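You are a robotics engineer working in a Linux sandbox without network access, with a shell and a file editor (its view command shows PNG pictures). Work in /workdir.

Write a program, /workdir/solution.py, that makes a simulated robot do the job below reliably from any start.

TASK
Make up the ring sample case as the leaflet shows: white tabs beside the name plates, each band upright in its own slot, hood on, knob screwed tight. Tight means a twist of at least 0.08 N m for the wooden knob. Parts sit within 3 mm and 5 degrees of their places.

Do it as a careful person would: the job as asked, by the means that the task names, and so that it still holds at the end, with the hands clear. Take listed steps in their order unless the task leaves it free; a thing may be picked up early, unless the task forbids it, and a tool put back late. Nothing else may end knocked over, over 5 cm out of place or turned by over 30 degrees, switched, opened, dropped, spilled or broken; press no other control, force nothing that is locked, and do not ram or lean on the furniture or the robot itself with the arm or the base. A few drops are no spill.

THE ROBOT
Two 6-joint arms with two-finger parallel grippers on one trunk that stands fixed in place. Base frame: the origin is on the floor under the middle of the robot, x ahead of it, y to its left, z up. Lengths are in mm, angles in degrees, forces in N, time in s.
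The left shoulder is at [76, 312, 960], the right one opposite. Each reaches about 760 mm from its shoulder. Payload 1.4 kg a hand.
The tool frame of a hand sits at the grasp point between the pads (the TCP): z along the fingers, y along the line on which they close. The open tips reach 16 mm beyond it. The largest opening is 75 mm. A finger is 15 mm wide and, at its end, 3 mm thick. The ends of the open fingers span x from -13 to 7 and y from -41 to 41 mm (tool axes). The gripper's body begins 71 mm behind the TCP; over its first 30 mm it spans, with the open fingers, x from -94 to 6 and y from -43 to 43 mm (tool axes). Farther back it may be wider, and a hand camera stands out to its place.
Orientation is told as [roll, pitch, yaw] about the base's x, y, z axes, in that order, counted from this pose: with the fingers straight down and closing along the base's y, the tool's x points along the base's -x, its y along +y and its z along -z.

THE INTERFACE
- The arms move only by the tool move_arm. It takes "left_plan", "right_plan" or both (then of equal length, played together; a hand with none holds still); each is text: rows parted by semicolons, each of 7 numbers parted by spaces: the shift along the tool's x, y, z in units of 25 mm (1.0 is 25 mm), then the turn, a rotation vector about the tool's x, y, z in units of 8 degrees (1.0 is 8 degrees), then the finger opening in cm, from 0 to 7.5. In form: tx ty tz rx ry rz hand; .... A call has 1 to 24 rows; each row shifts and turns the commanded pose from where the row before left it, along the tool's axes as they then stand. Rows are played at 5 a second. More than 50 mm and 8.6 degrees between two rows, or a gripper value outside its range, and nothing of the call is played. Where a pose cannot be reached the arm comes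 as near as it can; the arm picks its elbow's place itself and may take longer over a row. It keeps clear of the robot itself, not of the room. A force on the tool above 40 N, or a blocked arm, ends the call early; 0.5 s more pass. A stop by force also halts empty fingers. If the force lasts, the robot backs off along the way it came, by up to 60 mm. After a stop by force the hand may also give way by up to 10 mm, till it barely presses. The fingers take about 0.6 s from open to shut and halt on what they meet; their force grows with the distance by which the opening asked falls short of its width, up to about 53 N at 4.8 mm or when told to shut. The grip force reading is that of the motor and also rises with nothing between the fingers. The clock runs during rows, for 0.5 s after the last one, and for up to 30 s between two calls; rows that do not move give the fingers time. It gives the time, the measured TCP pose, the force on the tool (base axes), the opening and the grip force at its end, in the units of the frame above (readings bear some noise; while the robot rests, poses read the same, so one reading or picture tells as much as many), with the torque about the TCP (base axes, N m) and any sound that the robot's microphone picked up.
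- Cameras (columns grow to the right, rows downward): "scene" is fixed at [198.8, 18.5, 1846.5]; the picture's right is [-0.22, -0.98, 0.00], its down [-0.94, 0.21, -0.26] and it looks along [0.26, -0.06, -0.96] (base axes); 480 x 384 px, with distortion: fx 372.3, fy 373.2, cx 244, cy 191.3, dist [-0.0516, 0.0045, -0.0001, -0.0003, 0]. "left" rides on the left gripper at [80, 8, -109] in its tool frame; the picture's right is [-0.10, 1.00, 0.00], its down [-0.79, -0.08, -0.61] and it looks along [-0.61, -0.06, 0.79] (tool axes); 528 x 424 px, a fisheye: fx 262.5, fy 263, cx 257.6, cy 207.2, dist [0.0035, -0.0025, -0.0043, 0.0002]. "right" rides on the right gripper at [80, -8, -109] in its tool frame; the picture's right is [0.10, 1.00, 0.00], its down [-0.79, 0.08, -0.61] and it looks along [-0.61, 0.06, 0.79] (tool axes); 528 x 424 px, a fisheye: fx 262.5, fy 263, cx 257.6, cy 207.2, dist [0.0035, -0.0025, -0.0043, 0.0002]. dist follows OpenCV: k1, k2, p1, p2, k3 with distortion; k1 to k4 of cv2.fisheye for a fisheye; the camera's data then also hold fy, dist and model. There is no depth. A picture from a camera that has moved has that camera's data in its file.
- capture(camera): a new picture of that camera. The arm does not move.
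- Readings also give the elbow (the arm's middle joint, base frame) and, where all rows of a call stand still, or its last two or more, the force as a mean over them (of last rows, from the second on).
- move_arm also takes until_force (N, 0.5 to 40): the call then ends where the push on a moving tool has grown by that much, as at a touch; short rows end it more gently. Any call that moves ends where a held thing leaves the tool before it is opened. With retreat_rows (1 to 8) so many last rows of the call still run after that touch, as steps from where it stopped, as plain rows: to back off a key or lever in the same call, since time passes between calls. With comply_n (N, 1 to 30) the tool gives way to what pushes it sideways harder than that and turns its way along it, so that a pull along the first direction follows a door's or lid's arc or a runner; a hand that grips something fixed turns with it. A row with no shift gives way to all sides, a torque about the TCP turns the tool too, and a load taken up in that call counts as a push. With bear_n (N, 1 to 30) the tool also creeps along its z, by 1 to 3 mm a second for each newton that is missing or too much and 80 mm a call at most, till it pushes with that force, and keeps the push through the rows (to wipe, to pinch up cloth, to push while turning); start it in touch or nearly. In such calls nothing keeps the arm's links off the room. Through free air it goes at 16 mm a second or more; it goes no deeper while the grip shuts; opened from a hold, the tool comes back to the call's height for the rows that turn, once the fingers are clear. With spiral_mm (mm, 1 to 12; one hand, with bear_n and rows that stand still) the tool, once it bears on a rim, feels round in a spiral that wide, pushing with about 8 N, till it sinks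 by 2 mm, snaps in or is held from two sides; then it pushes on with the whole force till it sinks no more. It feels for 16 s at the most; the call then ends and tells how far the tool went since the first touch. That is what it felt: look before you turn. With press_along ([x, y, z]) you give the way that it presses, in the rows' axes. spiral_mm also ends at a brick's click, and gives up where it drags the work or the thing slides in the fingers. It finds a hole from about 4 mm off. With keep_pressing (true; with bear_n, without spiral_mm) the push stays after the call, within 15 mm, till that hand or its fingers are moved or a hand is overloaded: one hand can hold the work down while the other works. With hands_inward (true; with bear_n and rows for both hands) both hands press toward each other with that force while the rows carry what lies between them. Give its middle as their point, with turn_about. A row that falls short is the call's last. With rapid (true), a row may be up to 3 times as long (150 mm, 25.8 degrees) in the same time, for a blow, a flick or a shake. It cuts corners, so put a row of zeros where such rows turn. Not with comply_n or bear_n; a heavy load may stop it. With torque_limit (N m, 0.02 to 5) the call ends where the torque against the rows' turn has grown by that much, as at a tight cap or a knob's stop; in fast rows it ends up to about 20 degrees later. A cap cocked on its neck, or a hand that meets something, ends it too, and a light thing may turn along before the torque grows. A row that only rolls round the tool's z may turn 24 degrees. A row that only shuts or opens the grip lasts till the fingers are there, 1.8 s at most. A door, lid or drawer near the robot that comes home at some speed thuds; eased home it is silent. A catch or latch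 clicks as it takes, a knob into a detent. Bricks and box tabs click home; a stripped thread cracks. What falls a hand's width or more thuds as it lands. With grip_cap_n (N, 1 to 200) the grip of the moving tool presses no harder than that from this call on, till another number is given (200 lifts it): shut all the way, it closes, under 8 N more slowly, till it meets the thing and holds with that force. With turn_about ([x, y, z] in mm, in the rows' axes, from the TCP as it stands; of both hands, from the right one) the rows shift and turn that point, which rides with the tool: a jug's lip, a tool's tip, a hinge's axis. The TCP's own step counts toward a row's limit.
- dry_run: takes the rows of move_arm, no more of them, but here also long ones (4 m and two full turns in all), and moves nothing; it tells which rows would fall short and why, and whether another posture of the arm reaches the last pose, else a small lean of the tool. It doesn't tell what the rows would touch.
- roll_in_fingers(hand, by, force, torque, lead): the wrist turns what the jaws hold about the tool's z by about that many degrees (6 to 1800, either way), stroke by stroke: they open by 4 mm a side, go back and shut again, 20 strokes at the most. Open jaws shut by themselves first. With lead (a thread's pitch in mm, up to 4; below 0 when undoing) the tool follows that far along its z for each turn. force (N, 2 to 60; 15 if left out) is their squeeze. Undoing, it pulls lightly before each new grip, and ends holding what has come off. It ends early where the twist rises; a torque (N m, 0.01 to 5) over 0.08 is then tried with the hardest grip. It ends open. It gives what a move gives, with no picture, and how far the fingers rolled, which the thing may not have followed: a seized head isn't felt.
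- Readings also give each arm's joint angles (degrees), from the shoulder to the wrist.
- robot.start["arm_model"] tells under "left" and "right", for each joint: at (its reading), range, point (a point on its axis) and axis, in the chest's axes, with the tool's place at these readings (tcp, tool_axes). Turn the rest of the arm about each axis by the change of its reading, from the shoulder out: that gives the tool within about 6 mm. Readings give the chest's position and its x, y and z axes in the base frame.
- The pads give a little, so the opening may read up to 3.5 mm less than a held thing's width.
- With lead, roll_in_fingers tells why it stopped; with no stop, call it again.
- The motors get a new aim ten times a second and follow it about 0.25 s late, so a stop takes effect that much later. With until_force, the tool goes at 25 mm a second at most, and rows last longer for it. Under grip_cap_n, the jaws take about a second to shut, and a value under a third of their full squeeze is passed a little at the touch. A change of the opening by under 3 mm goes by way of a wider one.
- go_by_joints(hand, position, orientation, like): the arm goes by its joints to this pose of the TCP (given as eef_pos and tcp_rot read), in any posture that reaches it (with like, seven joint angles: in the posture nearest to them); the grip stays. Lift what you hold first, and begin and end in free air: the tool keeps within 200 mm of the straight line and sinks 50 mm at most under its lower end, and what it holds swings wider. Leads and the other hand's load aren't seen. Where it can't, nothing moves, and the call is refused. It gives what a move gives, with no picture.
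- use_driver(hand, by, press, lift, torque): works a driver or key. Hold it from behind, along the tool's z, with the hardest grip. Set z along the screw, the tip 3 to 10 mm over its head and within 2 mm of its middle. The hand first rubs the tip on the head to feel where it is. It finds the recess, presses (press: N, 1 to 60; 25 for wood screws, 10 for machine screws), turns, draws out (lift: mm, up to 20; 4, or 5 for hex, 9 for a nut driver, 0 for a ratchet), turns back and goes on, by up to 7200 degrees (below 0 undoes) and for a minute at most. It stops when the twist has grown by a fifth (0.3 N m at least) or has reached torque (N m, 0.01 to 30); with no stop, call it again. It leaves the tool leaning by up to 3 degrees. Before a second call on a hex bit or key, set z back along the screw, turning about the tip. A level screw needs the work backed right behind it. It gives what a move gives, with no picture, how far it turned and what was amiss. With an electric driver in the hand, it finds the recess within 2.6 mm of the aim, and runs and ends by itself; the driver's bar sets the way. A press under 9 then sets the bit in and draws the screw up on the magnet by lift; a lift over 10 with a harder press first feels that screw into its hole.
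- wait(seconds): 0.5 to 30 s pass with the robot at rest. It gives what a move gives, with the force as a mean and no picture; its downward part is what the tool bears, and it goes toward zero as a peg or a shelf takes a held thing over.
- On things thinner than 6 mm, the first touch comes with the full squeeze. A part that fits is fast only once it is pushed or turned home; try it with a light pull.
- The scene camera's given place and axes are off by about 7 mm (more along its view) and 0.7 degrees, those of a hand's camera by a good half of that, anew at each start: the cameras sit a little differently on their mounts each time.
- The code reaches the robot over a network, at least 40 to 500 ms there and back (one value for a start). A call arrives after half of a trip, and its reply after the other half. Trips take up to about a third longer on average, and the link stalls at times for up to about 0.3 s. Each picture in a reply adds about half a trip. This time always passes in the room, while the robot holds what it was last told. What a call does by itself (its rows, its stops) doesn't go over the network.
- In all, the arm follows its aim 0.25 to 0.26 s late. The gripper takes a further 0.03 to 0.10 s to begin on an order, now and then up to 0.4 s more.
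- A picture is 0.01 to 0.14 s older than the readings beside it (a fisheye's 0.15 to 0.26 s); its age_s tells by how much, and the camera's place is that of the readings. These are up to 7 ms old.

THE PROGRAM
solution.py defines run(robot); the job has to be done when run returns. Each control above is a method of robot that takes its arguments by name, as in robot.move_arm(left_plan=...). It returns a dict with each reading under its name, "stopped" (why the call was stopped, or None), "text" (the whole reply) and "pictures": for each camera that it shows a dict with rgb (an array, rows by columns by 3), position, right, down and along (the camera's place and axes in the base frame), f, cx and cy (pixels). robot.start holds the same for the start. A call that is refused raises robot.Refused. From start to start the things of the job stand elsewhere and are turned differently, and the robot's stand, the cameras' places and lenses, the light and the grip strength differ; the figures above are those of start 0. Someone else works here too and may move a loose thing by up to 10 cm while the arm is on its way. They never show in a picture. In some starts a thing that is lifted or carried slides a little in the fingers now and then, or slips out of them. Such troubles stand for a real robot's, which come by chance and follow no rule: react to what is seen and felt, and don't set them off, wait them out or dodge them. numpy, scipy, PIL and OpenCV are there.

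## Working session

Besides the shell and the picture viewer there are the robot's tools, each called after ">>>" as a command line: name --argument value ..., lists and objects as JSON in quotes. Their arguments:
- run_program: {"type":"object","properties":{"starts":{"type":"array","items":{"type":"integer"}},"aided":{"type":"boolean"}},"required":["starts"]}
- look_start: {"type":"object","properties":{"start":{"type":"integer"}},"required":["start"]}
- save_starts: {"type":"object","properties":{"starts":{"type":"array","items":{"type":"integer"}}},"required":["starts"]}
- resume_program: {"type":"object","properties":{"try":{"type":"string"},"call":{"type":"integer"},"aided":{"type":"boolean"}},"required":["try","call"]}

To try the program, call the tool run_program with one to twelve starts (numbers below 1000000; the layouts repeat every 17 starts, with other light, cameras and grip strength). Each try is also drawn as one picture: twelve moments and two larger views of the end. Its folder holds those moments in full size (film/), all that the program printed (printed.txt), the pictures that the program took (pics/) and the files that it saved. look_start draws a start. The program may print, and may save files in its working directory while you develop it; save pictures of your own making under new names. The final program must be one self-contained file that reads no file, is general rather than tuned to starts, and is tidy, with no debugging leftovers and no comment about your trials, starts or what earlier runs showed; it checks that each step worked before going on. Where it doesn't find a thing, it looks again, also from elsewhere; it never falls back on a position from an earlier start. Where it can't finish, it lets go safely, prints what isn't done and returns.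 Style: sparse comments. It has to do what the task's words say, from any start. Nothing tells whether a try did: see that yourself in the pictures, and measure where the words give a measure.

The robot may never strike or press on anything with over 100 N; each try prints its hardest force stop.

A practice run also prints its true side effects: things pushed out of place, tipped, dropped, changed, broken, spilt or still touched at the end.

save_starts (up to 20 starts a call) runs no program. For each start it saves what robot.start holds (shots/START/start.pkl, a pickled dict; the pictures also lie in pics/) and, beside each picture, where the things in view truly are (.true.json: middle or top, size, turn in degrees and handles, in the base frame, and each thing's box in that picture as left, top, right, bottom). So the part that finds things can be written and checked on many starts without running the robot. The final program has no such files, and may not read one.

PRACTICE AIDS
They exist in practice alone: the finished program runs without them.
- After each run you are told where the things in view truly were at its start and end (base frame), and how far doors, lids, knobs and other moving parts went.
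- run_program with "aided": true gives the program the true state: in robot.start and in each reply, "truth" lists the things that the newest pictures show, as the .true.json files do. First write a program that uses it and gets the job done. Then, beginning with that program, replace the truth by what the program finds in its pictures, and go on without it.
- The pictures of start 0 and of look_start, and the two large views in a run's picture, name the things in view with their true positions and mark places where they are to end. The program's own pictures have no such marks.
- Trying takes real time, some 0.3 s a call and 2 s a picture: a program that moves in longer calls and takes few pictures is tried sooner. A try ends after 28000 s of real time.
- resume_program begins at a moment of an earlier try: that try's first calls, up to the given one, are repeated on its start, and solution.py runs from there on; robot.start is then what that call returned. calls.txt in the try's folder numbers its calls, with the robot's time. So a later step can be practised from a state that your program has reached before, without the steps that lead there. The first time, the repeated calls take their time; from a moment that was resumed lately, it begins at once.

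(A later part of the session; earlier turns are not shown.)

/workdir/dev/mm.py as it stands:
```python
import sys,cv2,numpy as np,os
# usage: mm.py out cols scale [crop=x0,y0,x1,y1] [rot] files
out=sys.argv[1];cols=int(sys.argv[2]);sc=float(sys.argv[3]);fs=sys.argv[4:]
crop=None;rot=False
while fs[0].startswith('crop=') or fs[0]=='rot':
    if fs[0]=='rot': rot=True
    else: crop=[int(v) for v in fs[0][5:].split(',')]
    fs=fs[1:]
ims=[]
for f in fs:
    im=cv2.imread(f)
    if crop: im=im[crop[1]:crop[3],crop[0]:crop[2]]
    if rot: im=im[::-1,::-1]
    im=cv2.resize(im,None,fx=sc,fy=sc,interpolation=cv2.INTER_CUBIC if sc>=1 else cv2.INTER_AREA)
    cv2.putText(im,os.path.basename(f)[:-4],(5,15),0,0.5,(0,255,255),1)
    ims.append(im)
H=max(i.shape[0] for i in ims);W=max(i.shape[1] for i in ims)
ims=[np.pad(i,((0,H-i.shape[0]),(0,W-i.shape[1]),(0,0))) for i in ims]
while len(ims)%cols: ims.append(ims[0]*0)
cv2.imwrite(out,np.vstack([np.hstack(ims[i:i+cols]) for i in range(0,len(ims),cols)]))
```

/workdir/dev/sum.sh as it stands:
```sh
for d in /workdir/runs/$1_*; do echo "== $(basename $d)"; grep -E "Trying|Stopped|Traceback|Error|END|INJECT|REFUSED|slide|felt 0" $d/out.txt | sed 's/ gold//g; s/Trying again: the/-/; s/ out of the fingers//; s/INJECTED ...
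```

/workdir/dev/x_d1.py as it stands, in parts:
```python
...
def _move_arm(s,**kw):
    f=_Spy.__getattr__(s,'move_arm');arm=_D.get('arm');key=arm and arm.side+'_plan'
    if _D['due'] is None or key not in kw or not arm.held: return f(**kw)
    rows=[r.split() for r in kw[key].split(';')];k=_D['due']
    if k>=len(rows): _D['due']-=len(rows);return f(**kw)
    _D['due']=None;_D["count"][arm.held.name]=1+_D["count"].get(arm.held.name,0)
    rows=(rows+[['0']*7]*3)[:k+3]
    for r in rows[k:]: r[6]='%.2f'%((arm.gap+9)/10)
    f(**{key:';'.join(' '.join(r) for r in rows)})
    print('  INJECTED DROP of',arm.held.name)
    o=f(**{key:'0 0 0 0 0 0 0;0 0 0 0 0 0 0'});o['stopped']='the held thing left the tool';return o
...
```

>>> run_program --starts '[117,119,130,116,108,110,112,114,115,136]' --aided true

```text
start 117: the program ran to its end; ended at 2728 s after 1152 calls; force stops 0; side effects: none; picture: runs/031_start117/film.png
truly, at the start (base frame, mm): wooden case base middle [359.0, -68.0, 750.0], turned 146.0 degrees; blue velvet bar middle [523.0, -73.0, 750.0], turned 89.0 degrees; rose gold name plate middle [490.0, -411.0, 760.0], turned -117.0 degrees; medium rose gold band middle [540.0, 230.0, 756.0], turned -92.0 degrees; wide rose gold band middle [493.0, 116.0, 756.0], turned -92.0 degrees; red velvet bar middle [304.0, 259.0, 750.0], turned 167.0 degrees; yellow gold name plate middle [534.0, -326.0, 760.0], turned -117.0 degrees; medium yellow gold band middle [496.0, 174.0, 756.0], turned -92.0 degrees; wide yellow gold band middle [456.0, 234.0, 756.0], turned -92.0 degrees; green velvet bar middle [379.0, 140.0, 750.0], turned -94.0 degrees; white gold name plate middle [512.0, -368.0, 760.0], turned -117.0 degrees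; medium white gold band middle [451.0, 118.0, 756.0], turned -92.0 degrees; wide white gold band middle [538.0, 173.0, 756.0], turned -92.0 degrees; clear hood middle [339.0, -305.0, 768.0], turned -90.0 degrees; wooden knob middle [459.0, -261.0, 752.0], turned -80.0 degrees; black drying rack middle [496.0, 174.0, 747.0], turned -92.0 degrees
truly, at the end (base frame, mm): wooden case base middle [359.0, -68.0, 750.0], turned 146.0 degrees; blue velvet bar middle [370.0, -18.0, 762.0], turned 145.0 degrees; rose gold name plate middle [439.0, -66.0, 766.0], turned -34.0 degrees; narrow rose gold band middle [402.0, -41.0, 773.0], turned 55.0 degrees; medium rose gold band middle [370.0, -17.0, 774.0], turned 55.0 degrees; wide rose gold band middle [337.0, 6.0, 774.0], turned 55.0 degrees; red velvet bar middle [343.0, -57.0, 762.0], turned 145.0 degrees; yellow gold name plate middle [413.0, -105.0, 766.0], turned -34.0 degrees; narrow yellow gold band middle [376.0, -79.0, 774.0], turned -125.0 degrees; medium yellow gold band middle [343.0, -57.0, 774.0], turned -125.0 degrees; wide yellow gold band middle [311.0, -33.0, 774.0], turned -125.0 degrees; green velvet bar middle [316.0, -96.0, 762.0], turned 146.0 degrees; white gold name plate middle [387.0, -144.0, 766.0], turned 146.0 degrees; narrow white gold band middle [350.0, -118.0, 773.0], turned -125.0 degrees; medium white gold band middle [316.0, -97.0, 773.0], turned -124.0 degrees; wide white gold band middle [283.0, -73.0, 774.0], turned 55.0 degrees

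start 119: the program ran to its end; ended at 1563 s after 686 calls; force stops 0; side effects: none; picture: runs/031_start119/film.png
truly, at the start (base frame, mm): wooden case base middle [467.0, 6.0, 750.0], turned -86.0 degrees; blue velvet bar middle [401.0, 269.0, 750.0], turned -102.0 degrees; rose gold name plate middle [579.0, -316.0, 760.0], turned -91.0 degrees; medium rose gold band middle [601.0, 366.0, 756.0], turned -100.0 degrees; wide rose gold band middle [539.0, 259.0, 756.0], turned -100.0 degrees; red velvet bar middle [342.0, 375.0, 750.0], turned -89.0 degrees; yellow gold name plate middle [581.0, -220.0, 760.0], turned -91.0 degrees; medium yellow gold band middle [549.0, 316.0, 756.0], turned -100.0 degrees; wide yellow gold band middle [518.0, 380.0, 756.0], turned -100.0 degrees; green velvet bar middle [750.0, 342.0, 750.0], turned 106.0 degrees; white gold name plate middle [580.0, -268.0, 760.0], turned -91.0 degrees; medium white gold band middle [498.0, 266.0, 756.0], turned -100.0 degrees; wide white gold band middle [591.0, 309.0, 756.0], turned -100.0 degrees; clear hood middle [430.0, -240.0, 768.0], turned -104.0 degrees; wooden knob middle [560.0, -156.0, 752.0], turned -70.0 degrees; slotted strip middle [580.0, -268.0, 747.0], turned -91.0 degrees
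truly, at the end (base frame, mm): wooden case base middle [467.0, 6.0, 750.0], turned -86.0 degrees; blue velvet bar middle [401.0, 269.0, 750.0], turned -102.0 degrees; rose gold name plate middle [579.0, -316.0, 760.0], turned -91.0 degrees; medium rose gold band middle [601.0, 366.0, 756.0], turned -100.0 degrees; wide rose gold band middle [539.0, 259.0, 756.0], turned -100.0 degrees; red velvet bar middle [342.0, 375.0, 750.0], turned -89.0 degrees; yellow gold name plate middle [581.0, -220.0, 760.0], turned -91.0 degrees; wide yellow gold band middle [518.0, 380.0, 756.0], turned -100.0 degrees; green velvet bar middle [726.0, 312.0, 755.0], turned 120.0 degrees; white gold name plate middle [580.0, -268.0, 760.0], turned -91.0 degrees; narrow white gold band middle [560.0, 373.0, 756.0], turned -100.0 degrees; wide white gold band middle [591.0, 309.0, 756.0], turned -100.0 degrees; clear hood middle [430.0, -240.0, 768.0], turned -104.0 degrees; wooden knob middle [560.0, -156.0, 752.0], turned -70.0 degrees; pink box middle [408.0, -510.0, 752.0], turned -96.0 degrees; teal box middle [498.0, -490.0, 752.0], turned -87.0 degrees

start 130: the program ran to its end; ended at 3211 s after 1323 calls; force stops 0; side effects: none; picture: runs/031_start130/film.png
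truly, at the start (base frame, mm): wooden case base middle [417.0, 71.0, 750.0], turned -99.0 degrees; blue velvet bar middle [373.0, 305.0, 750.0], turned -90.0 degrees; rose gold name plate middle [542.0, -231.0, 760.0], turned -104.0 degrees; wide rose gold band middle [548.0, 230.0, 756.0], turned -88.0 degrees; red velvet bar middle [313.0, 266.0, 750.0], turned -88.0 degrees; yellow gold name plate middle [565.0, -138.0, 760.0], turned -104.0 degrees; wide yellow gold band middle [502.0, 344.0, 756.0], turned -88.0 degrees; green velvet bar middle [430.0, 288.0, 750.0], turned 95.0 degrees; white gold name plate middle [554.0, -184.0, 760.0], turned -104.0 degrees; medium white gold band middle [506.0, 228.0, 756.0], turned -88.0 degrees; wide white gold band middle [588.0, 289.0, 756.0], turned -88.0 degrees; clear hood middle [393.0, -207.0, 768.0], turned -108.0 degrees; wooden knob middle [556.0, 76.0, 752.0], turned 126.0 degrees; slotted strip middle [554.0, -184.0, 747.0], turned -104.0 degrees; black drying rack middle [546.0, 288.0, 747.0], turned -88.0 degrees
truly, at the end (base frame, mm): wooden case base middle [427.0, 70.0, 750.0], turned -111.0 degrees; blue velvet bar middle [376.0, 69.0, 762.0], turned -111.0 degrees; rose gold name plate middle [408.0, 147.0, 766.0], turned -111.0 degrees; narrow rose gold band middle [390.0, 107.0, 774.0], turned -21.0 degrees; medium rose gold band middle [376.0, 69.0, 774.0], turned -22.0 degrees; wide rose gold band middle [362.0, 32.0, 774.0], turned 159.0 degrees; red velvet bar middle [419.0, 52.0, 762.0], turned -111.0 degrees; yellow gold name plate middle [464.0, 128.0, 762.0], turned -101.0 degrees; narrow yellow gold band middle [588.0, 233.0, 757.0], turned -86.0 degrees; medium yellow gold band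 middle [461.0, 106.0, 770.0], turned 178.0 degrees; wide yellow gold band middle [406.0, 14.0, 774.0], turned -20.0 degrees; green velvet bar middle [463.0, 36.0, 762.0], turned -111.0 degrees; white gold name plate middle [496.0, 113.0, 766.0], turned 69.0 degrees; narrow white gold band middle [539.0, 346.0, 757.0], turned -86.0 degrees; medium white gold band middle [504.0, 228.0, 757.0], turned -86.0 degrees; wide white gold band middle [584.0, 291.0, 757.0], turned -86.0 degrees
truly, parts that move: mailer left inner wall turns from 90 (shut) to 0 (open) degrees: 0 at the start, 0 to 0 on the way, 0 at the end; mailer left front ear turns from 90 (shut) to 0 (open) degrees: -0 at the start, -0 to -0 on the way, -0 at the end

start 116: the program ran to its end; ended at 2940 s after 1234 calls; force stops 2, the hardest at 44 N; side effects: none; picture: runs/031_start116/film.png
truly, at the start (base frame, mm): wooden case base middle [401.0, -3.0, 750.0], turned -180.0 degrees; blue velvet bar middle [258.0, 62.0, 750.0], turned 88.0 degrees; rose gold name plate middle [480.0, -310.0, 760.0], turned -86.0 degrees; narrow rose gold band middle [415.0, 236.0, 756.0], turned -92.0 degrees; medium rose gold band middle [501.0, 290.0, 756.0], turned -92.0 degrees; wide rose gold band middle [455.0, 176.0, 756.0], turned -92.0 degrees; red velvet bar middle [249.0, 348.0, 750.0], turned -176.0 degrees; yellow gold name plate middle [472.0, -215.0, 760.0], turned -86.0 degrees; medium yellow gold band middle [457.0, 234.0, 756.0], turned -92.0 degrees; wide yellow gold band middle [417.0, 294.0, 756.0], turned -92.0 degrees; green velvet bar middle [317.0, 241.0, 750.0], turned -90.0 degrees; white gold name plate middle [476.0, -262.0, 760.0], turned -86.0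 degrees; narrow white gold band middle [459.0, 292.0, 756.0], turned -92.0 degrees; medium white gold band middle [413.0, 178.0, 756.0], turned -92.0 degrees; wide white gold band middle [499.0, 232.0, 756.0], turned -92.0 degrees; clear hood middle [293.0, -314.0, 768.0], turned -75.0 degrees
truly, at the end (base frame, mm): wooden case base middle [404.0, -1.0, 750.0], turned 180.0 degrees; blue velvet bar middle [384.0, 46.0, 762.0], turned 180.0 degrees; rose gold name plate middle [469.0, 46.0, 766.0], turned 0.0 degrees; narrow rose gold band middle [425.0, 46.0, 774.0], turned -89.0 degrees; wide rose gold band middle [344.0, 46.0, 774.0], turned -90.0 degrees; red velvet bar middle [384.0, -2.0, 762.0], turned 180.0 degrees; yellow gold name plate middle [469.0, -2.0, 766.0], turned 180.0 degrees; narrow yellow gold band middle [424.0, -1.0, 774.0], turned -90.0 degrees; medium yellow gold band middle [384.0, -1.0, 774.0], turned -90.0 degrees; wide yellow gold band middle [345.0, -1.0, 774.0], turned -90.0 degrees; green velvet bar middle [386.0, -48.0, 762.0], turned -180.0 degrees; white gold name plate middle [469.0, -48.0, 766.0], turned 0.0 degrees; narrow white gold band middle [425.0, -48.0, 774.0], turned 90.0 degrees; medium white gold band middle [386.0, -49.0, 774.0], turned -90.0 degrees; wide white gold band middle [345.0, -48.0, 774.0], turned -90.0 degrees; clear hood middle [404.0, -1.0, 780.0], turned -1.0 degrees

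start 108: the program ran to its end; ended at 821 s after 398 calls; force stops 0; side effects: sc rose1 is still touched; picture: runs/031_start108/film.png
truly, at the start (base frame, mm): wooden case base middle [360.0, 136.0, 750.0], turned 178.0 degrees; blue velvet bar middle [295.0, 299.0, 750.0], turned -48.0 degrees; rose gold name plate middle [498.0, -161.0, 760.0], turned -77.0 degrees; narrow rose gold band middle [420.0, 382.0, 756.0], turned -88.0 degrees; medium rose gold band middle [501.0, 443.0, 756.0], turned -88.0 degrees; wide rose gold band middle [464.0, 326.0, 756.0], turned -88.0 degrees; red velvet bar middle [251.0, 445.0, 750.0], turned -123.0 degrees; yellow gold name plate middle [477.0, -68.0, 760.0], turned -77.0 degrees; medium yellow gold band middle [462.0, 384.0, 756.0], turned -88.0 degrees; wide yellow gold band middle [417.0, 440.0, 756.0], turned -88.0 degrees; green velvet bar middle [411.0, 538.0, 750.0], turned 162.0 degrees; white gold name plate middle [488.0, -114.0, 760.0], turned -77.0 degrees; medium white gold band middle [422.0, 324.0, 756.0], turned -88.0 degrees; wide white gold band middle [504.0, 385.0, 756.0], turned -88.0 degrees; clear hood middle [303.0, -139.0, 768.0], turned -81.0 degrees; wooden knob middle [507.0, 19.0, 752.0], turned -134.0 degrees
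truly, at the end (base frame, mm): wooden case base middle [361.0, 136.0, 750.0], turned 178.0 degrees; blue velvet bar middle [344.0, 183.0, 762.0], turned 178.0 degrees; narrow rose gold band middle [420.0, 382.0, 757.0], turned -88.0 degrees; medium rose gold band middle [503.0, 444.0, 790.0], turned -88.0 degrees; wide rose gold band middle [304.0, 184.0, 773.0], turned -92.0 degrees; red velvet bar middle [343.0, 136.0, 762.0], turned 178.0 degrees; narrow yellow gold band middle [506.0, 327.0, 757.0], turned -88.0 degrees; medium yellow gold band middle [461.0, 384.0, 757.0], turned -88.0 degrees; wide yellow gold band middle [417.0, 440.0, 757.0], turned -88.0 degrees; green velvet bar middle [342.0, 89.0, 762.0], turned 178.0 degrees; white gold name plate middle [424.0, 89.0, 766.0], turned 178.0 degrees; narrow white gold band middle [459.0, 442.0, 757.0], turned -88.0 degrees; medium white gold band middle [422.0, 324.0, 757.0], turned -88.0 degrees; wide white gold band middle [503.0, 385.0, 757.0], turned -88.0 degrees; clear hood middle [303.0, -139.0, 768.0], turned -81.0 degrees; wooden knob middle [507.0, 19.0, 752.0], turned -134.0 degrees

start 110: the program ran to its end; ended at 2385 s after 1142 calls; force stops 0; side effects: none; picture: runs/031_start110/film.png
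truly, at the start (base frame, mm): wooden case base middle [395.0, 105.0, 750.0], turned 74.0 degrees; blue velvet bar middle [383.0, 442.0, 750.0], turned -88.0 degrees; rose gold name plate middle [525.0, -198.0, 760.0], turned -94.0 degrees; wide rose gold band middle [537.0, 302.0, 756.0], turned -86.0 degrees; red velvet bar middle [297.0, 443.0, 750.0], turned 72.0 degrees; yellow gold name plate middle [532.0, -102.0, 760.0], turned -94.0 degrees; medium yellow gold band middle [533.0, 360.0, 756.0], turned -86.0 degrees; wide yellow gold band middle [487.0, 415.0, 756.0], turned -86.0 degrees; green velvet bar middle [381.0, 302.0, 750.0], turned -96.0 degrees; white gold name plate middle [528.0, -150.0, 760.0], turned -94.0 degrees; medium white gold band middle [495.0, 299.0, 756.0], turned -86.0 degrees; wide white gold band middle [575.0, 363.0, 756.0], turned -86.0 degrees; clear hood middle [367.0, -161.0, 768.0], turned 83.0 degrees; wooden knob middle [548.0, 22.0, 752.0], turned 18.0 degrees; slotted strip middle [528.0, -150.0, 747.0], turned -94.0 degrees; black drying rack middle [533.0, 360.0, 747.0], turned -86.0 degrees
truly, at the end (base frame, mm): wooden case base middle [395.0, 107.0, 750.0], turned 77.0 degrees; blue velvet bar middle [444.0, 116.0, 762.0], turned 77.0 degrees; rose gold name plate middle [427.0, 34.0, 766.0], turned -102.0 degrees; narrow rose gold band middle [436.0, 77.0, 774.0], turned 167.0 degrees; medium rose gold band middle [443.0, 116.0, 774.0], turned -13.0 degrees; wide rose gold band middle [454.0, 154.0, 774.0], turned -13.0 degrees; red velvet bar middle [398.0, 125.0, 762.0], turned 77.0 degrees; yellow gold name plate middle [380.0, 44.0, 766.0], turned -102.0 degrees; narrow yellow gold band middle [389.0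, 87.0, 774.0], turned 167.0 degrees; wide yellow gold band middle [408.0, 164.0, 774.0], turned -13.0 degrees; green velvet bar middle [353.0, 135.0, 762.0], turned 77.0 degrees; white gold name plate middle [334.0, 54.0, 766.0], turned -103.0 degrees; narrow white gold band middle [345.0, 96.0, 773.0], turned -13.0 degrees; medium white gold band middle [354.0, 134.0, 773.0], turned -13.0 degrees; wide white gold band middle [363.0, 173.0, 773.0], turned -13.0 degrees; clear hood middle [395.0, 107.0, 780.0], turned 77.0 degrees
truly, parts that move: mailer back wall turns from 90 (shut) to 0 (open) degrees: -0 at the start, -0 to -0 on the way, -0 at the end; mailer left inner wall turns from 90 (shut) to 0 (open) degrees: 0 at the start, 0 to 0 on the way, 0 at the end

start 112: the program ran to its end; ended at 2617 s after 1281 calls; force stops 0; side effects: none; picture: runs/031_start112/film.png
truly, at the start (base frame, mm): wooden case base middle [408.0, -3.0, 750.0], turned 162.0 degrees; blue velvet bar middle [361.0, 175.0, 750.0], turned 172.0 degrees; rose gold name plate middle [608.0, -277.0, 760.0], turned -92.0 degrees; wide rose gold band middle [555.0, 197.0, 756.0], turned -86.0 degrees; red velvet bar middle [326.0, 300.0, 750.0], turned 57.0 degrees; yellow gold name plate middle [612.0, -181.0, 760.0], turned -92.0 degrees; medium yellow gold band middle [551.0, 255.0, 756.0], turned -86.0 degrees; wide yellow gold band middle [505.0, 310.0, 756.0], turned -86.0 degrees; green velvet bar middle [567.0, -65.0, 750.0], turned 94.0 degrees; white gold name plate middle [610.0, -229.0, 760.0], turned -92.0 degrees; medium white gold band middle [513.0, 194.0, 756.0], turned -86.0 degrees; wide white gold band middle [593.0, 258.0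, 756.0], turned -86.0 degrees; clear hood middle [380.0, -282.0, 768.0], turned -107.0 degrees; wooden knob middle [523.0, -214.0, 752.0], turned -154.0 degrees; black drying rack middle [551.0, 255.0, 747.0], turned -86.0 degrees
truly, at the end (base frame, mm): wooden case base middle [408.0, -2.0, 750.0], turned 162.0 degrees; blue velvet bar middle [404.0, 49.0, 762.0], turned 162.0 degrees; rose gold name plate middle [484.0, 22.0, 766.0], turned 162.0 degrees; narrow rose gold band middle [441.0, 36.0, 773.0], turned -108.0 degrees; medium rose gold band middle [404.0, 49.0, 774.0], turned -108.0 degrees; wide rose gold band middle [366.0, 62.0, 774.0], turned 72.0 degrees; red velvet bar middle [389.0, 5.0, 762.0], turned 162.0 degrees; yellow gold name plate middle [469.0, -23.0, 766.0], turned 161.0 degrees; narrow yellow gold band middle [427.0, -8.0, 774.0], turned 72.0 degrees; medium yellow gold band middle [389.0, 4.0, 774.0], turned 72.0 degrees; wide yellow gold band middle [351.0, 17.0, 774.0], turned -108.0 degrees; green velvet bar middle [374.0, -40.0, 762.0], turned 162.0 degrees; white gold name plate middle [454.0, -67.0, 766.0], turned -19.0 degrees; narrow white gold band middle [412.0, -52.0, 774.0], turned -108.0 degrees; medium white gold band middle [374.0, -39.0, 773.0], turned -108.0 degrees; wide white gold band middle [337.0, -27.0, 774.0], turned 72.0 degrees

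start 114: the program ran to its end; ended at 2003 s after 998 calls; force stops 0; side effects: none; picture: runs/031_start114/film.png
truly, at the start (base frame, mm): wooden case base middle [440.0, -23.0, 750.0], turned 164.0 degrees; blue velvet bar middle [331.0, 240.0, 750.0], turned -90.0 degrees; rose gold name plate middle [479.0, -332.0, 760.0], turned -124.0 degrees; narrow rose gold band middle [400.0, 241.0, 756.0], turned -96.0 degrees; medium rose gold band middle [490.0, 290.0, 756.0], turned -96.0 degrees; wide rose gold band middle [436.0, 179.0, 756.0], turned -96.0 degrees; red velvet bar middle [259.0, 176.0, 750.0], turned 95.0 degrees; yellow gold name plate middle [533.0, -253.0, 760.0], turned -124.0 degrees; narrow yellow gold band middle [478.0, 174.0, 756.0], turned -96.0 degrees; medium yellow gold band middle [442.0, 236.0, 756.0], turned -96.0 degrees; wide yellow gold band middle [406.0, 298.0, 756.0], turned -96.0 degrees; green velvet bar middle [250.0, 31.0, 750.0], turned -85.0 degrees; white gold name plate middle [506.0, -292.0, 760.0], turned -124.0 degrees; narrow white gold band middle [448.0, 294.0, 756.0], turned -96.0 degrees; medium white gold band middle [395.0, 183.0, 756.0], turned -96.0 degrees; wide white gold band middle [484.0, 232.0, 756.0], turned -96.0 degrees
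truly, at the end (base frame, mm): wooden case base middle [440.0, -22.0, 750.0], turned 164.0 degrees; blue velvet bar middle [434.0, 29.0, 762.0], turned 163.0 degrees; rose gold name plate middle [515.0, 4.0, 766.0], turned 164.0 degrees; narrow rose gold band middle [473.0, 16.0, 773.0], turned -107.0 degrees; medium rose gold band middle [434.0, 29.0, 774.0], turned -106.0 degrees; wide rose gold band middle [396.0, 40.0, 774.0], turned -107.0 degrees; red velvet bar middle [421.0, -17.0, 762.0], turned 164.0 degrees; yellow gold name plate middle [502.0, -41.0, 766.0], turned 164.0 degrees; narrow yellow gold band middle [459.0, -27.0, 774.0], turned -106.0 degrees; medium yellow gold band middle [421.0, -17.0, 774.0], turned -106.0 degrees; wide yellow gold band middle [382.0, -5.0, 774.0], turned -106.0 degrees; green velvet bar middle [408.0, -61.0, 762.0], turned 163.0 degrees; white gold name plate middle [489.0, -86.0, 766.0], turned 164.0 degrees; narrow white gold band middle [446.0, -73.0, 774.0], turned -106.0 degrees; medium white gold band middle [408.0, -61.0, 774.0], turned -106.0 degrees; wide white gold band middle [370.0, -51.0, 774.0], turned -107.0 degrees

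start 115: the program ran to its end; ended at 1232 s after 620 calls; force stops 0; side effects: sc yellow0 is still touched; picture: runs/031_start115/film.png
truly, at the start (base frame, mm): wooden case base middle [438.0, -14.0, 750.0], turned -89.0 degrees; blue velvet bar middle [376.0, 375.0, 750.0], turned 10.0 degrees; rose gold name plate middle [459.0, -357.0, 760.0], turned -105.0 degrees; narrow rose gold band middle [440.0, 192.0, 756.0], turned -87.0 degrees; medium rose gold band middle [522.0, 254.0, 756.0], turned -87.0 degrees; wide rose gold band middle [485.0, 136.0, 756.0], turned -87.0 degrees; red velvet bar middle [275.0, 245.0, 750.0], turned 156.0 degrees; yellow gold name plate middle [484.0, -264.0, 760.0], turned -105.0 degrees; narrow yellow gold band middle [527.0, 138.0, 756.0], turned -87.0 degrees; medium yellow gold band middle [482.0, 194.0, 756.0], turned -87.0 degrees; wide yellow gold band middle [438.0, 250.0, 756.0], turned -87.0 degrees; green velvet bar middle [378.0, 209.0, 750.0], turned -95.0 degrees; white gold name plate middle [472.0, -310.0, 760.0], turned -105.0 degrees; narrow white gold band middle [480.0, 252.0, 756.0], turned -87.0 degrees; medium white gold band middle [443.0, 134.0, 756.0], turned -87.0 degrees; wide white gold band middle [524.0, 196.0, 756.0], turned -87.0 degrees
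truly, at the end (base frame, mm): wooden case base middle [439.0, -12.0, 750.0], turned -89.0 degrees; blue velvet bar middle [393.0, -31.0, 762.0], turned -89.0 degrees; rose gold name plate middle [391.0, 52.0, 766.0], turned -89.0 degrees; narrow rose gold band middle [392.0, 9.0, 773.0], turned 1.0 degrees; medium rose gold band middle [394.0, -31.0, 773.0], turned 1.0 degrees; wide rose gold band middle [393.0, -71.0, 774.0], turned 1.0 degrees; red velvet bar middle [440.0, -30.0, 762.0], turned -89.0 degrees; yellow gold name plate middle [438.0, 53.0, 766.0], turned -89.0 degrees; narrow yellow gold band middle [526.0, 138.0, 790.0], turned -88.0 degrees; medium yellow gold band middle [441.0, -30.0, 774.0], turned 1.0 degrees; wide yellow gold band middle [441.0, -70.0, 774.0], turned 2.0 degrees; green velvet bar middle [486.0, -29.0, 762.0], turned -89.0 degrees; white gold name plate middle [485.0, 55.0, 766.0], turned -89.0 degrees; narrow white gold band middle [480.0, 252.0, 757.0], turned -87.0 degrees; medium white gold band middle [443.0, 134.0, 757.0], turned -87.0 degrees; wide white gold band middle [524.0, 196.0, 757.0], turned -87.0 degrees

start 136: the program ran to its end; ended at 1624 s after 756 calls; force stops 0; side effects: none; picture: runs/031_start136/film.png
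truly, at the start (base frame, mm): wooden case base middle [467.0, 6.0, 750.0], turned -86.0 degrees; blue velvet bar middle [401.0, 269.0, 750.0], turned -102.0 degrees; rose gold name plate middle [579.0, -316.0, 760.0], turned -91.0 degrees; medium rose gold band middle [601.0, 366.0, 756.0], turned -100.0 degrees; wide rose gold band middle [539.0, 259.0, 756.0], turned -100.0 degrees; red velvet bar middle [342.0, 375.0, 750.0], turned -89.0 degrees; yellow gold name plate middle [581.0, -220.0, 760.0], turned -91.0 degrees; medium yellow gold band middle [550.0, 316.0, 756.0], turned -100.0 degrees; wide yellow gold band middle [518.0, 380.0, 756.0], turned -100.0 degrees; green velvet bar middle [750.0, 341.0, 750.0], turned 106.0 degrees; white gold name plate middle [580.0, -268.0, 760.0], turned -91.0 degrees; medium white gold band middle [498.0, 266.0, 756.0], turned -100.0 degrees; wide white gold band middle [591.0, 309.0, 756.0], turned -100.0 degrees; clear hood middle [430.0, -240.0, 768.0], turned -104.0 degrees; wooden knob middle [560.0, -156.0, 752.0], turned -70.0 degrees; slotted strip middle [580.0, -268.0, 747.0], turned -91.0 degrees
truly, at the end (base frame, mm): wooden case base middle [467.0, 6.0, 750.0], turned -86.0 degrees; blue velvet bar middle [401.0, 269.0, 750.0], turned -102.0 degrees; rose gold name plate middle [579.0, -316.0, 760.0], turned -91.0 degrees; medium rose gold band middle [601.0, 366.0, 756.0], turned -100.0 degrees; wide rose gold band middle [539.0, 259.0, 756.0], turned -100.0 degrees; red velvet bar middle [342.0, 375.0, 750.0], turned -89.0 degrees; yellow gold name plate middle [581.0, -220.0, 760.0], turned -91.0 degrees; wide yellow gold band middle [518.0, 380.0, 756.0], turned -100.0 degrees; green velvet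 bar middle [719.0, 278.0, 755.0], turned 129.0 degrees; white gold name plate middle [580.0, -268.0, 760.0], turned -91.0 degrees; narrow white gold band middle [560.0, 373.0, 756.0], turned -100.0 degrees; wide white gold band middle [591.0, 309.0, 756.0], turned -100.0 degrees; clear hood middle [430.0, -240.0, 768.0], turned -104.0 degrees; wooden knob middle [560.0, -156.0, 752.0], turned -70.0 degrees; pink box middle [408.0, -510.0, 752.0], turned -96.0 degrees; teal box middle [498.0, -490.0, 752.0], turned -87.0 degrees
```

```bash
cd /workdir; sed -i 's/|slide|/|/' dev/sum.sh; sed -i 's/| sed .s\/ gold/| grep -v slipped | sed '"'"'s\/ gold/' dev/sum.sh; sh dev/sum.sh 031 600
```

```text
== 031_start108
DROP yellow plate;DROP wide rose band;# REFUSED 397 move_arm the rows must be a list of 1 to 24 entries;Traceback (most recent call last):;END 397 cpu 118;

== 031_start110
DROP narrow rose band;DROP medium yellow band;DROP medium white band;- fingers felt 6.1 mm instead of the white plate;2 - knob was hard to see;2   DROP knob;felt 0.300;felt 0.340;END 1142 cpu 290;

== 031_start112
DROP green bar;DROP white plate;DROP wide rose band;- hand did not come to rest at the wide rose band;DROP medium yellow band;2   DROP knob;felt 0.268;felt 0.253;END 1281 cpu 327;

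== 031_start114
- green bar was not where it had been;DROP white plate;DROP wide white band;2   DROP knob;felt 0.237;felt 0.217;END 998 cpu 285;

== 031_start115
- blue bar was not where it had been;DROP blue bar;DROP yellow plate;DROP rose plate;# REFUSED 619 move_arm the rows must be a list of 1 to 24 entries;Traceback (most recent call last):;END 619 cpu 143;

== 031_start116
DROP red bar;DROP yellow plate;- hand did not come to rest at the yellow plate;DROP rose plate;DROP narrow rose band;DROP medium white band;DROP narrow white band;DROP knob;- knob was not where it had been;- knob was hard to see;DROP knob;- hand did not come to rest at the knob;- knob was hard to see;felt 0.225;felt 0.170;felt 0.178;felt 0.268;felt 0.325;END 1234 cpu 574;

== 031_start117
DROP green bar;DROP red bar;DROP blue bar;DROP yellow plate;DROP rose plate;- fingers felt 5.5 mm instead of the wide white band;DROP knob;- knob was hard to see;DROP knob;felt 0.358;felt 0.335;END 1152 cpu 443;

== 031_start119
2 - green bar was hard to see;- hand did not come to rest at the green bar;- fingers felt 0.3 mm instead of the green bar;5 - hand did not come to rest at the green bar;- green bar was not where it had been;2 - green bar was hard to see;- green bar was not where it had been;- hand did not come to rest at the green bar;2 - green bar was not where it had been;- fingers felt 0.6 mm instead of the green bar;- hand did not come to rest at the green bar;Stopped: the green bar could not be put in its place. Not done: green bar, red bar, blue b;END 686 cpu 430;

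== 031_start130
DROP white plate;- base was not where it had been;DROP rose plate;DROP wide rose band;2 - hand did not come to rest at the wide rose band;10 - left hand did not get where it was sent;DROP medium yellow band;- fingers felt 24.5 mm instead of the medium yellow band;2 - hand did not come to rest at the medium yellow band;- fingers felt 24.5 mm instead of the medium yellow band;- hand did not come to rest at the medium yellow band;- fingers felt 25.2 mm instead of the medium yellow band;4 - hand did not come to rest at the medium yellow band;- fingers felt 24.1 mm instead of the medium yellow band

== 031_start136
- green bar was hard to see;- green bar was not where it had been;- green bar was hard to see;- hand did not come to rest at the green bar;- green bar was hard to see;4 - hand did not come to rest at the green bar;- fingers felt 0.6 mm instead of the green bar;- green bar was hard to see;6 - hand did not come to rest at the green bar;- fingers felt 0.3 mm instead of the green bar;2 - green bar was hard to see;5 - hand did not come to rest at the green bar;- fingers felt 0.3 mm instead of the green bar;2 - green bar was hard to see;- hand did not come to rest at the green bar;Stopped: the green
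```

```bash
cd /workdir; grep -A40 Traceback runs/031_start108/out.txt | grep ", in " | awk '{print $NF}' | tr '\n' ' '; echo; cat > dev/lg.sh <<'E'
# usage: lg.sh run from-regex count [width]
awk "/$2/{f=1} f" /workdir/runs/$1/out.txt | grep -v "seek\|resync\|stops so far: [0-9], the hardest at [0-9]* N'\]$" | sed 's/corr \[[^]]*\] //; s/ gold//; s/held \[[^]]*\]//; s/  */ /g; s/\[ /[/g' | awk '/^ look/{s=" L"$2$3; for(i=4;i<=NF;i++) if($i!~/^(rack|strip|[rgb]bar|hood|base):/ || ENVIRON["K"]!="" && $i~ENVIRON["K"]) s=s" "$i; printf "%s",s; next} {print}' | head -$3 | cut -c1-${4:-170}
E
K=gbar sh dev/lg.sh 031_start119 "===== green" 42
```

```text
run run work g install deliver insert approach travel g drive play _move_arm f 
===== green bar call 43 t 69 cpu 19
 slide [45. 0. -88.2] [-46. -38.6 0. ]
 L48l gbar:0.76 settle True 8 [-4.7 0.1 -9.8 0.1 1.5 -0. ] -> [-1.1 0.2 0.6 -0.5 0.3 -0.3]
 -- recover green bar call 63 t 110 cpu 24
 L66l pose 1 [775.4 323.9 750. ] up [0. 0. 1.] clarity 0.83 
 L69l L73l pose 2 [771.8 323. 750. ] up [0. 0. 1.] clarity 0.85 
 L76l pose 3 [772.2 323.1 750. ] up [0. 0. 1.] clarity 0.85 
 slide [50. 0. -88.1] [-46. -38.6 0. ]
 L79l gbar:0.77 -- recover green bar call 86 t 172 cpu 42
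 L89l pose 1 [774. 321.4 750. ] up [0. 0. 1.] clarity 0.83 
 L92l L96l pose 2 [772.3 321.6 750. ] up [0. 0. 1.] clarity 0.85 
 L99l pose 3 [773.5 321.4 750. ] up [0. 0. 1.] clarity 0.86 
 slide [50. 0. -88.3] [-56.4 -20.5 0. ]
 L102l gbar:0.82 -- recover green bar call 109 t 231 cpu 58
 L112l pose 1 [771.5 322.1 750. ] up [0. 0. 1.] clarity 0.86 
 L115l L119l pose 2 [770. 321.7 750. ] up [0. 0. 1.] clarity 0.86 
 L122l pose 3 [771. 322. 750.] up [0. 0. 1.] clarity 0.86 
 slide [45. 0. -88.2] [-46. -38.6 0. ]
 L125l gbar:0.79 -- recover green bar call 132 t 292 cpu 75
 L135l pose 1 [773.1 323.1 750. ] up [0. 0. 1.] clarity 0.84 
 L138l L142l pose 2 [770.1 322.4 750. ] up [0. 0. 1.] clarity 0.86 
 L145l pose 3 [772. 322.9 750. ] up [0. 0. 1.] clarity 0.88 
 slide [50. 0. -88.2] [-56.4 -20.5 0. ]
 L148l gbar:0.80 -- recover green bar call 155 t 353 cpu 91
 L158l pose 1 [770. 322.8 750. ] up [0. 0. 1.] clarity 0.86 
 L161l L165l pose 2 [769. 322.4 750. ] up [0. 0. 1.] clarity 0.87 
 L168l pose 3 [770.3 323. 750. ] up [0. 0. 1.] clarity 0.88 
 slide [45. 0. -88.1] [-46. -38.6 0. ]
 L171l gbar:0.80 -- recover green bar call 178 t 412 cpu 107
 L181l pose 1 [771.2 322.8 750. ] up [0. 0. 1.] clarity 0.83 
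 L184l L188l pose 2 [769.7 322.7 750. ] up [0. 0. 1.] clarity 0.88 
 L191l pose 3 [770.9 322.8 749.9] up [0. 0. 1.] clarity 0.89 
 slide [50. -0. -88.2] [-46. -38.6 0. ]
 L194l gbar:0.80 -- recover green bar call 201 t 472 cpu 123
 L204l pose 1 [772. 321.3 750. ] up [0. 0. 1.] clarity 0.83 
 L207l L211l pose 2 [770.1 320.5 750. ] up [0. 0. 1.] clarity 0.88 
 L214l pose 3 [769.8 320.3 750. ] up [0. 0. 1.] clarity 0.89 
 slide [45. 0. -88.4] [-46. -38.6 0. ]
 L217l gbar:0.77 -- recover green bar call 226 t 534 cpu 138
 L229l pose 1 [771.4 320.9 750. ] up [0. 0. 1.] clarity 0.83 
 L232l L236l pose 2 [770.1 320.9 750. ] up [0. 0. 1.] clarity 0.87 
 L239l pose 3 [770.2 320.5 749.9] up [0. 0. 1.] clarity 0.88 
```

```bash
cd /workdir/dev; sed -i "s/rows=(rows+\[\['0'\]\*7\]\*3)\[:k+3\]/k=min(k,21);rows=(rows+[['0']*7]*3)[:k+3]/" x_d1.py; R=../runs/022_start85; python mm.py b.png 2 0.5 $R/o0046.jpg $R/o0054.jpg; python mm.py m0.png 2 3.3 crop=250,60,410,188 ../runs/030_start100/film/01_23s.png ../runs/030_start100/film/00_0s.png; python mm.py a.png 1 1 b.png m0.png; sed -n '44,58p' $R/calls.txt | tr '\n' ';'; grep -c "w 15.5" ../runs/0*_start{0,17,34,51,68,85}/out.txt 2>/dev/null
```

```text
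44 72.4 s move_arm;45 73.2 s go_by_joints;46 73.2 s capture;47 75.6 s move_arm;48 77.3 s move_arm;49 78.5 s move_arm;50 80.3 s move_arm;51 82.0 s move_arm;52 83.2 s move_arm;53 85.5 s move_arm;54 85.5 s capture;55 88.3 s move_arm;56 89.1 s go_by_joints;57 90.8 s move_arm;58 91.6 s go_by_joints;../runs/005_start17/out.txt:0
../runs/007_start17/out.txt:0
../runs/020_start51/out.txt:1
../runs/021_start68/out.txt:1
../runs/022_start85/out.txt:1
../runs/027_start85/out.txt:1
```

View /workdir/dev/a.png

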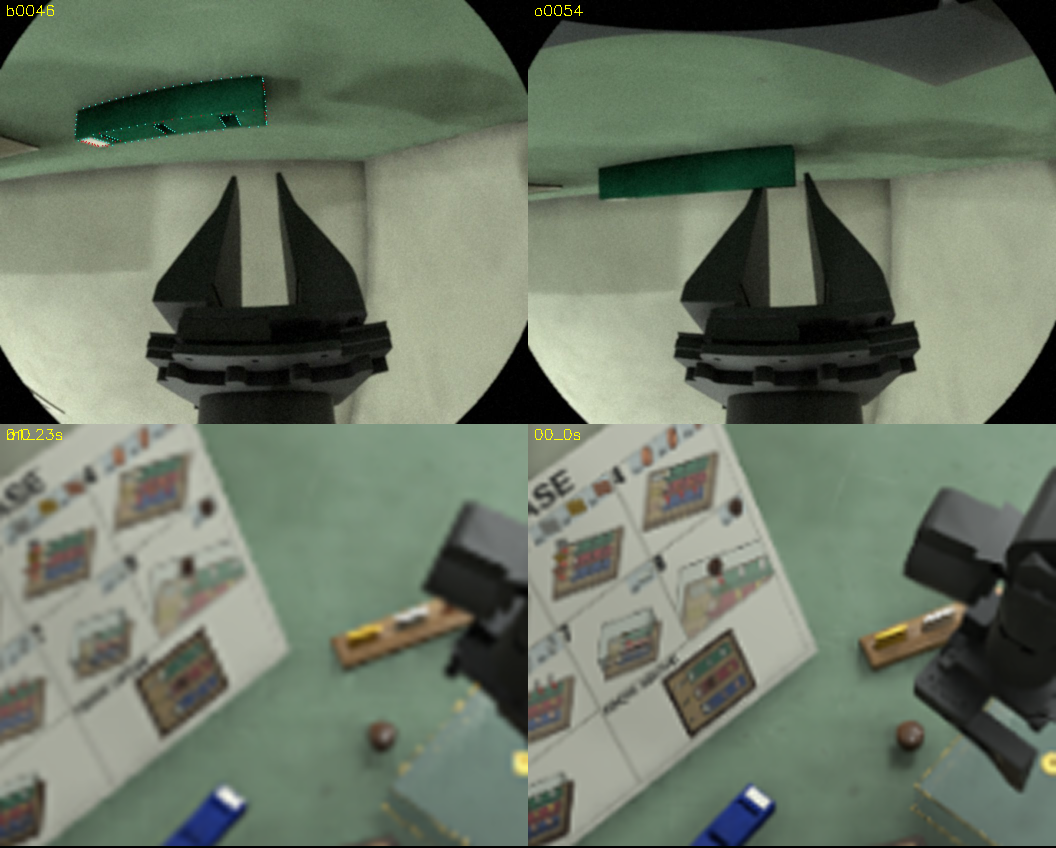

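```bash
cd /workdir; ls; ls dev; wc -l src/*.py dev/src/*.py 2>/dev/null; cat dev/build.sh
```

```text
dev
pics
runs
shots
solution.py
src
start0
a.png
an1.py
an2.py
an3.py
an4.py
b.png
build.sh
casefits.pkl
crops.py
d1.py
d2.py
d3.py
d4.py
d8.pkl
data.py
dr.py
e10.py
e11.py
e2.py
e3.py
e4.py
e5.py
e6.py
e7.py
e8.py
e9.py
ed.py
ew.py
exp_base.py
feas.py
fing.py
fit7.py
fitcase.py
fitgeo.py
fits7.pkl
g1.py
g2.py
g3.py
g4.py
g5.py
k1.py
k2.py
layouts.json
layouts.py
lg.sh
lib.py
lib_old.py
located.pkl
m0.png
m1.png
m1.py
mk.sh
mm.py
mont.py
mounts.pkl
off.py
order
p1.py
p2.py
q1.py
rp.py
s0.png
s1.py
s2.py
s3.py
s4.py
s5.py
spy.py
src_old
src_v2
src_v3
src_v4
st.py
sum.sh
t1.py
t2.py
t3.py
t4.py
t5.py
t6.py
v1.py
w1.py
w2.py
w3.py
w4.py
w5.py
w6.py
w7.py
w8.py
x_all.py
x_d1.py
x_data.py
x_drop.py
x_hi.py
x_probe.py
xb.py
   266 src/arm.py
   197 src/bench.py
    91 src/cam.py
    75 src/find.py
    82 src/grip.py
   468 src/job.py
   144 src/kin.py
   183 src/locate.py
    90 src/parts.py
   192 src/plan.py
   200 src/shapes.py
   169 src/world.py
  2157 total
# usage: build.sh [final | try call]
cd /workdir
(for f in $(cat dev/order); do cat src/$f.py; done
if [ "$1" != final ]; then echo; if [ -n "$1" ]; then echo "RESUME=('$1',$2)"; else echo "RESUME=None"; fi; cat dev/spy.py; [ -n "$3" ] && cat dev/$3; fi) > solution.py
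python -m pyflakes solution.py 2>/dev/null | head; python -c "import solution"
```

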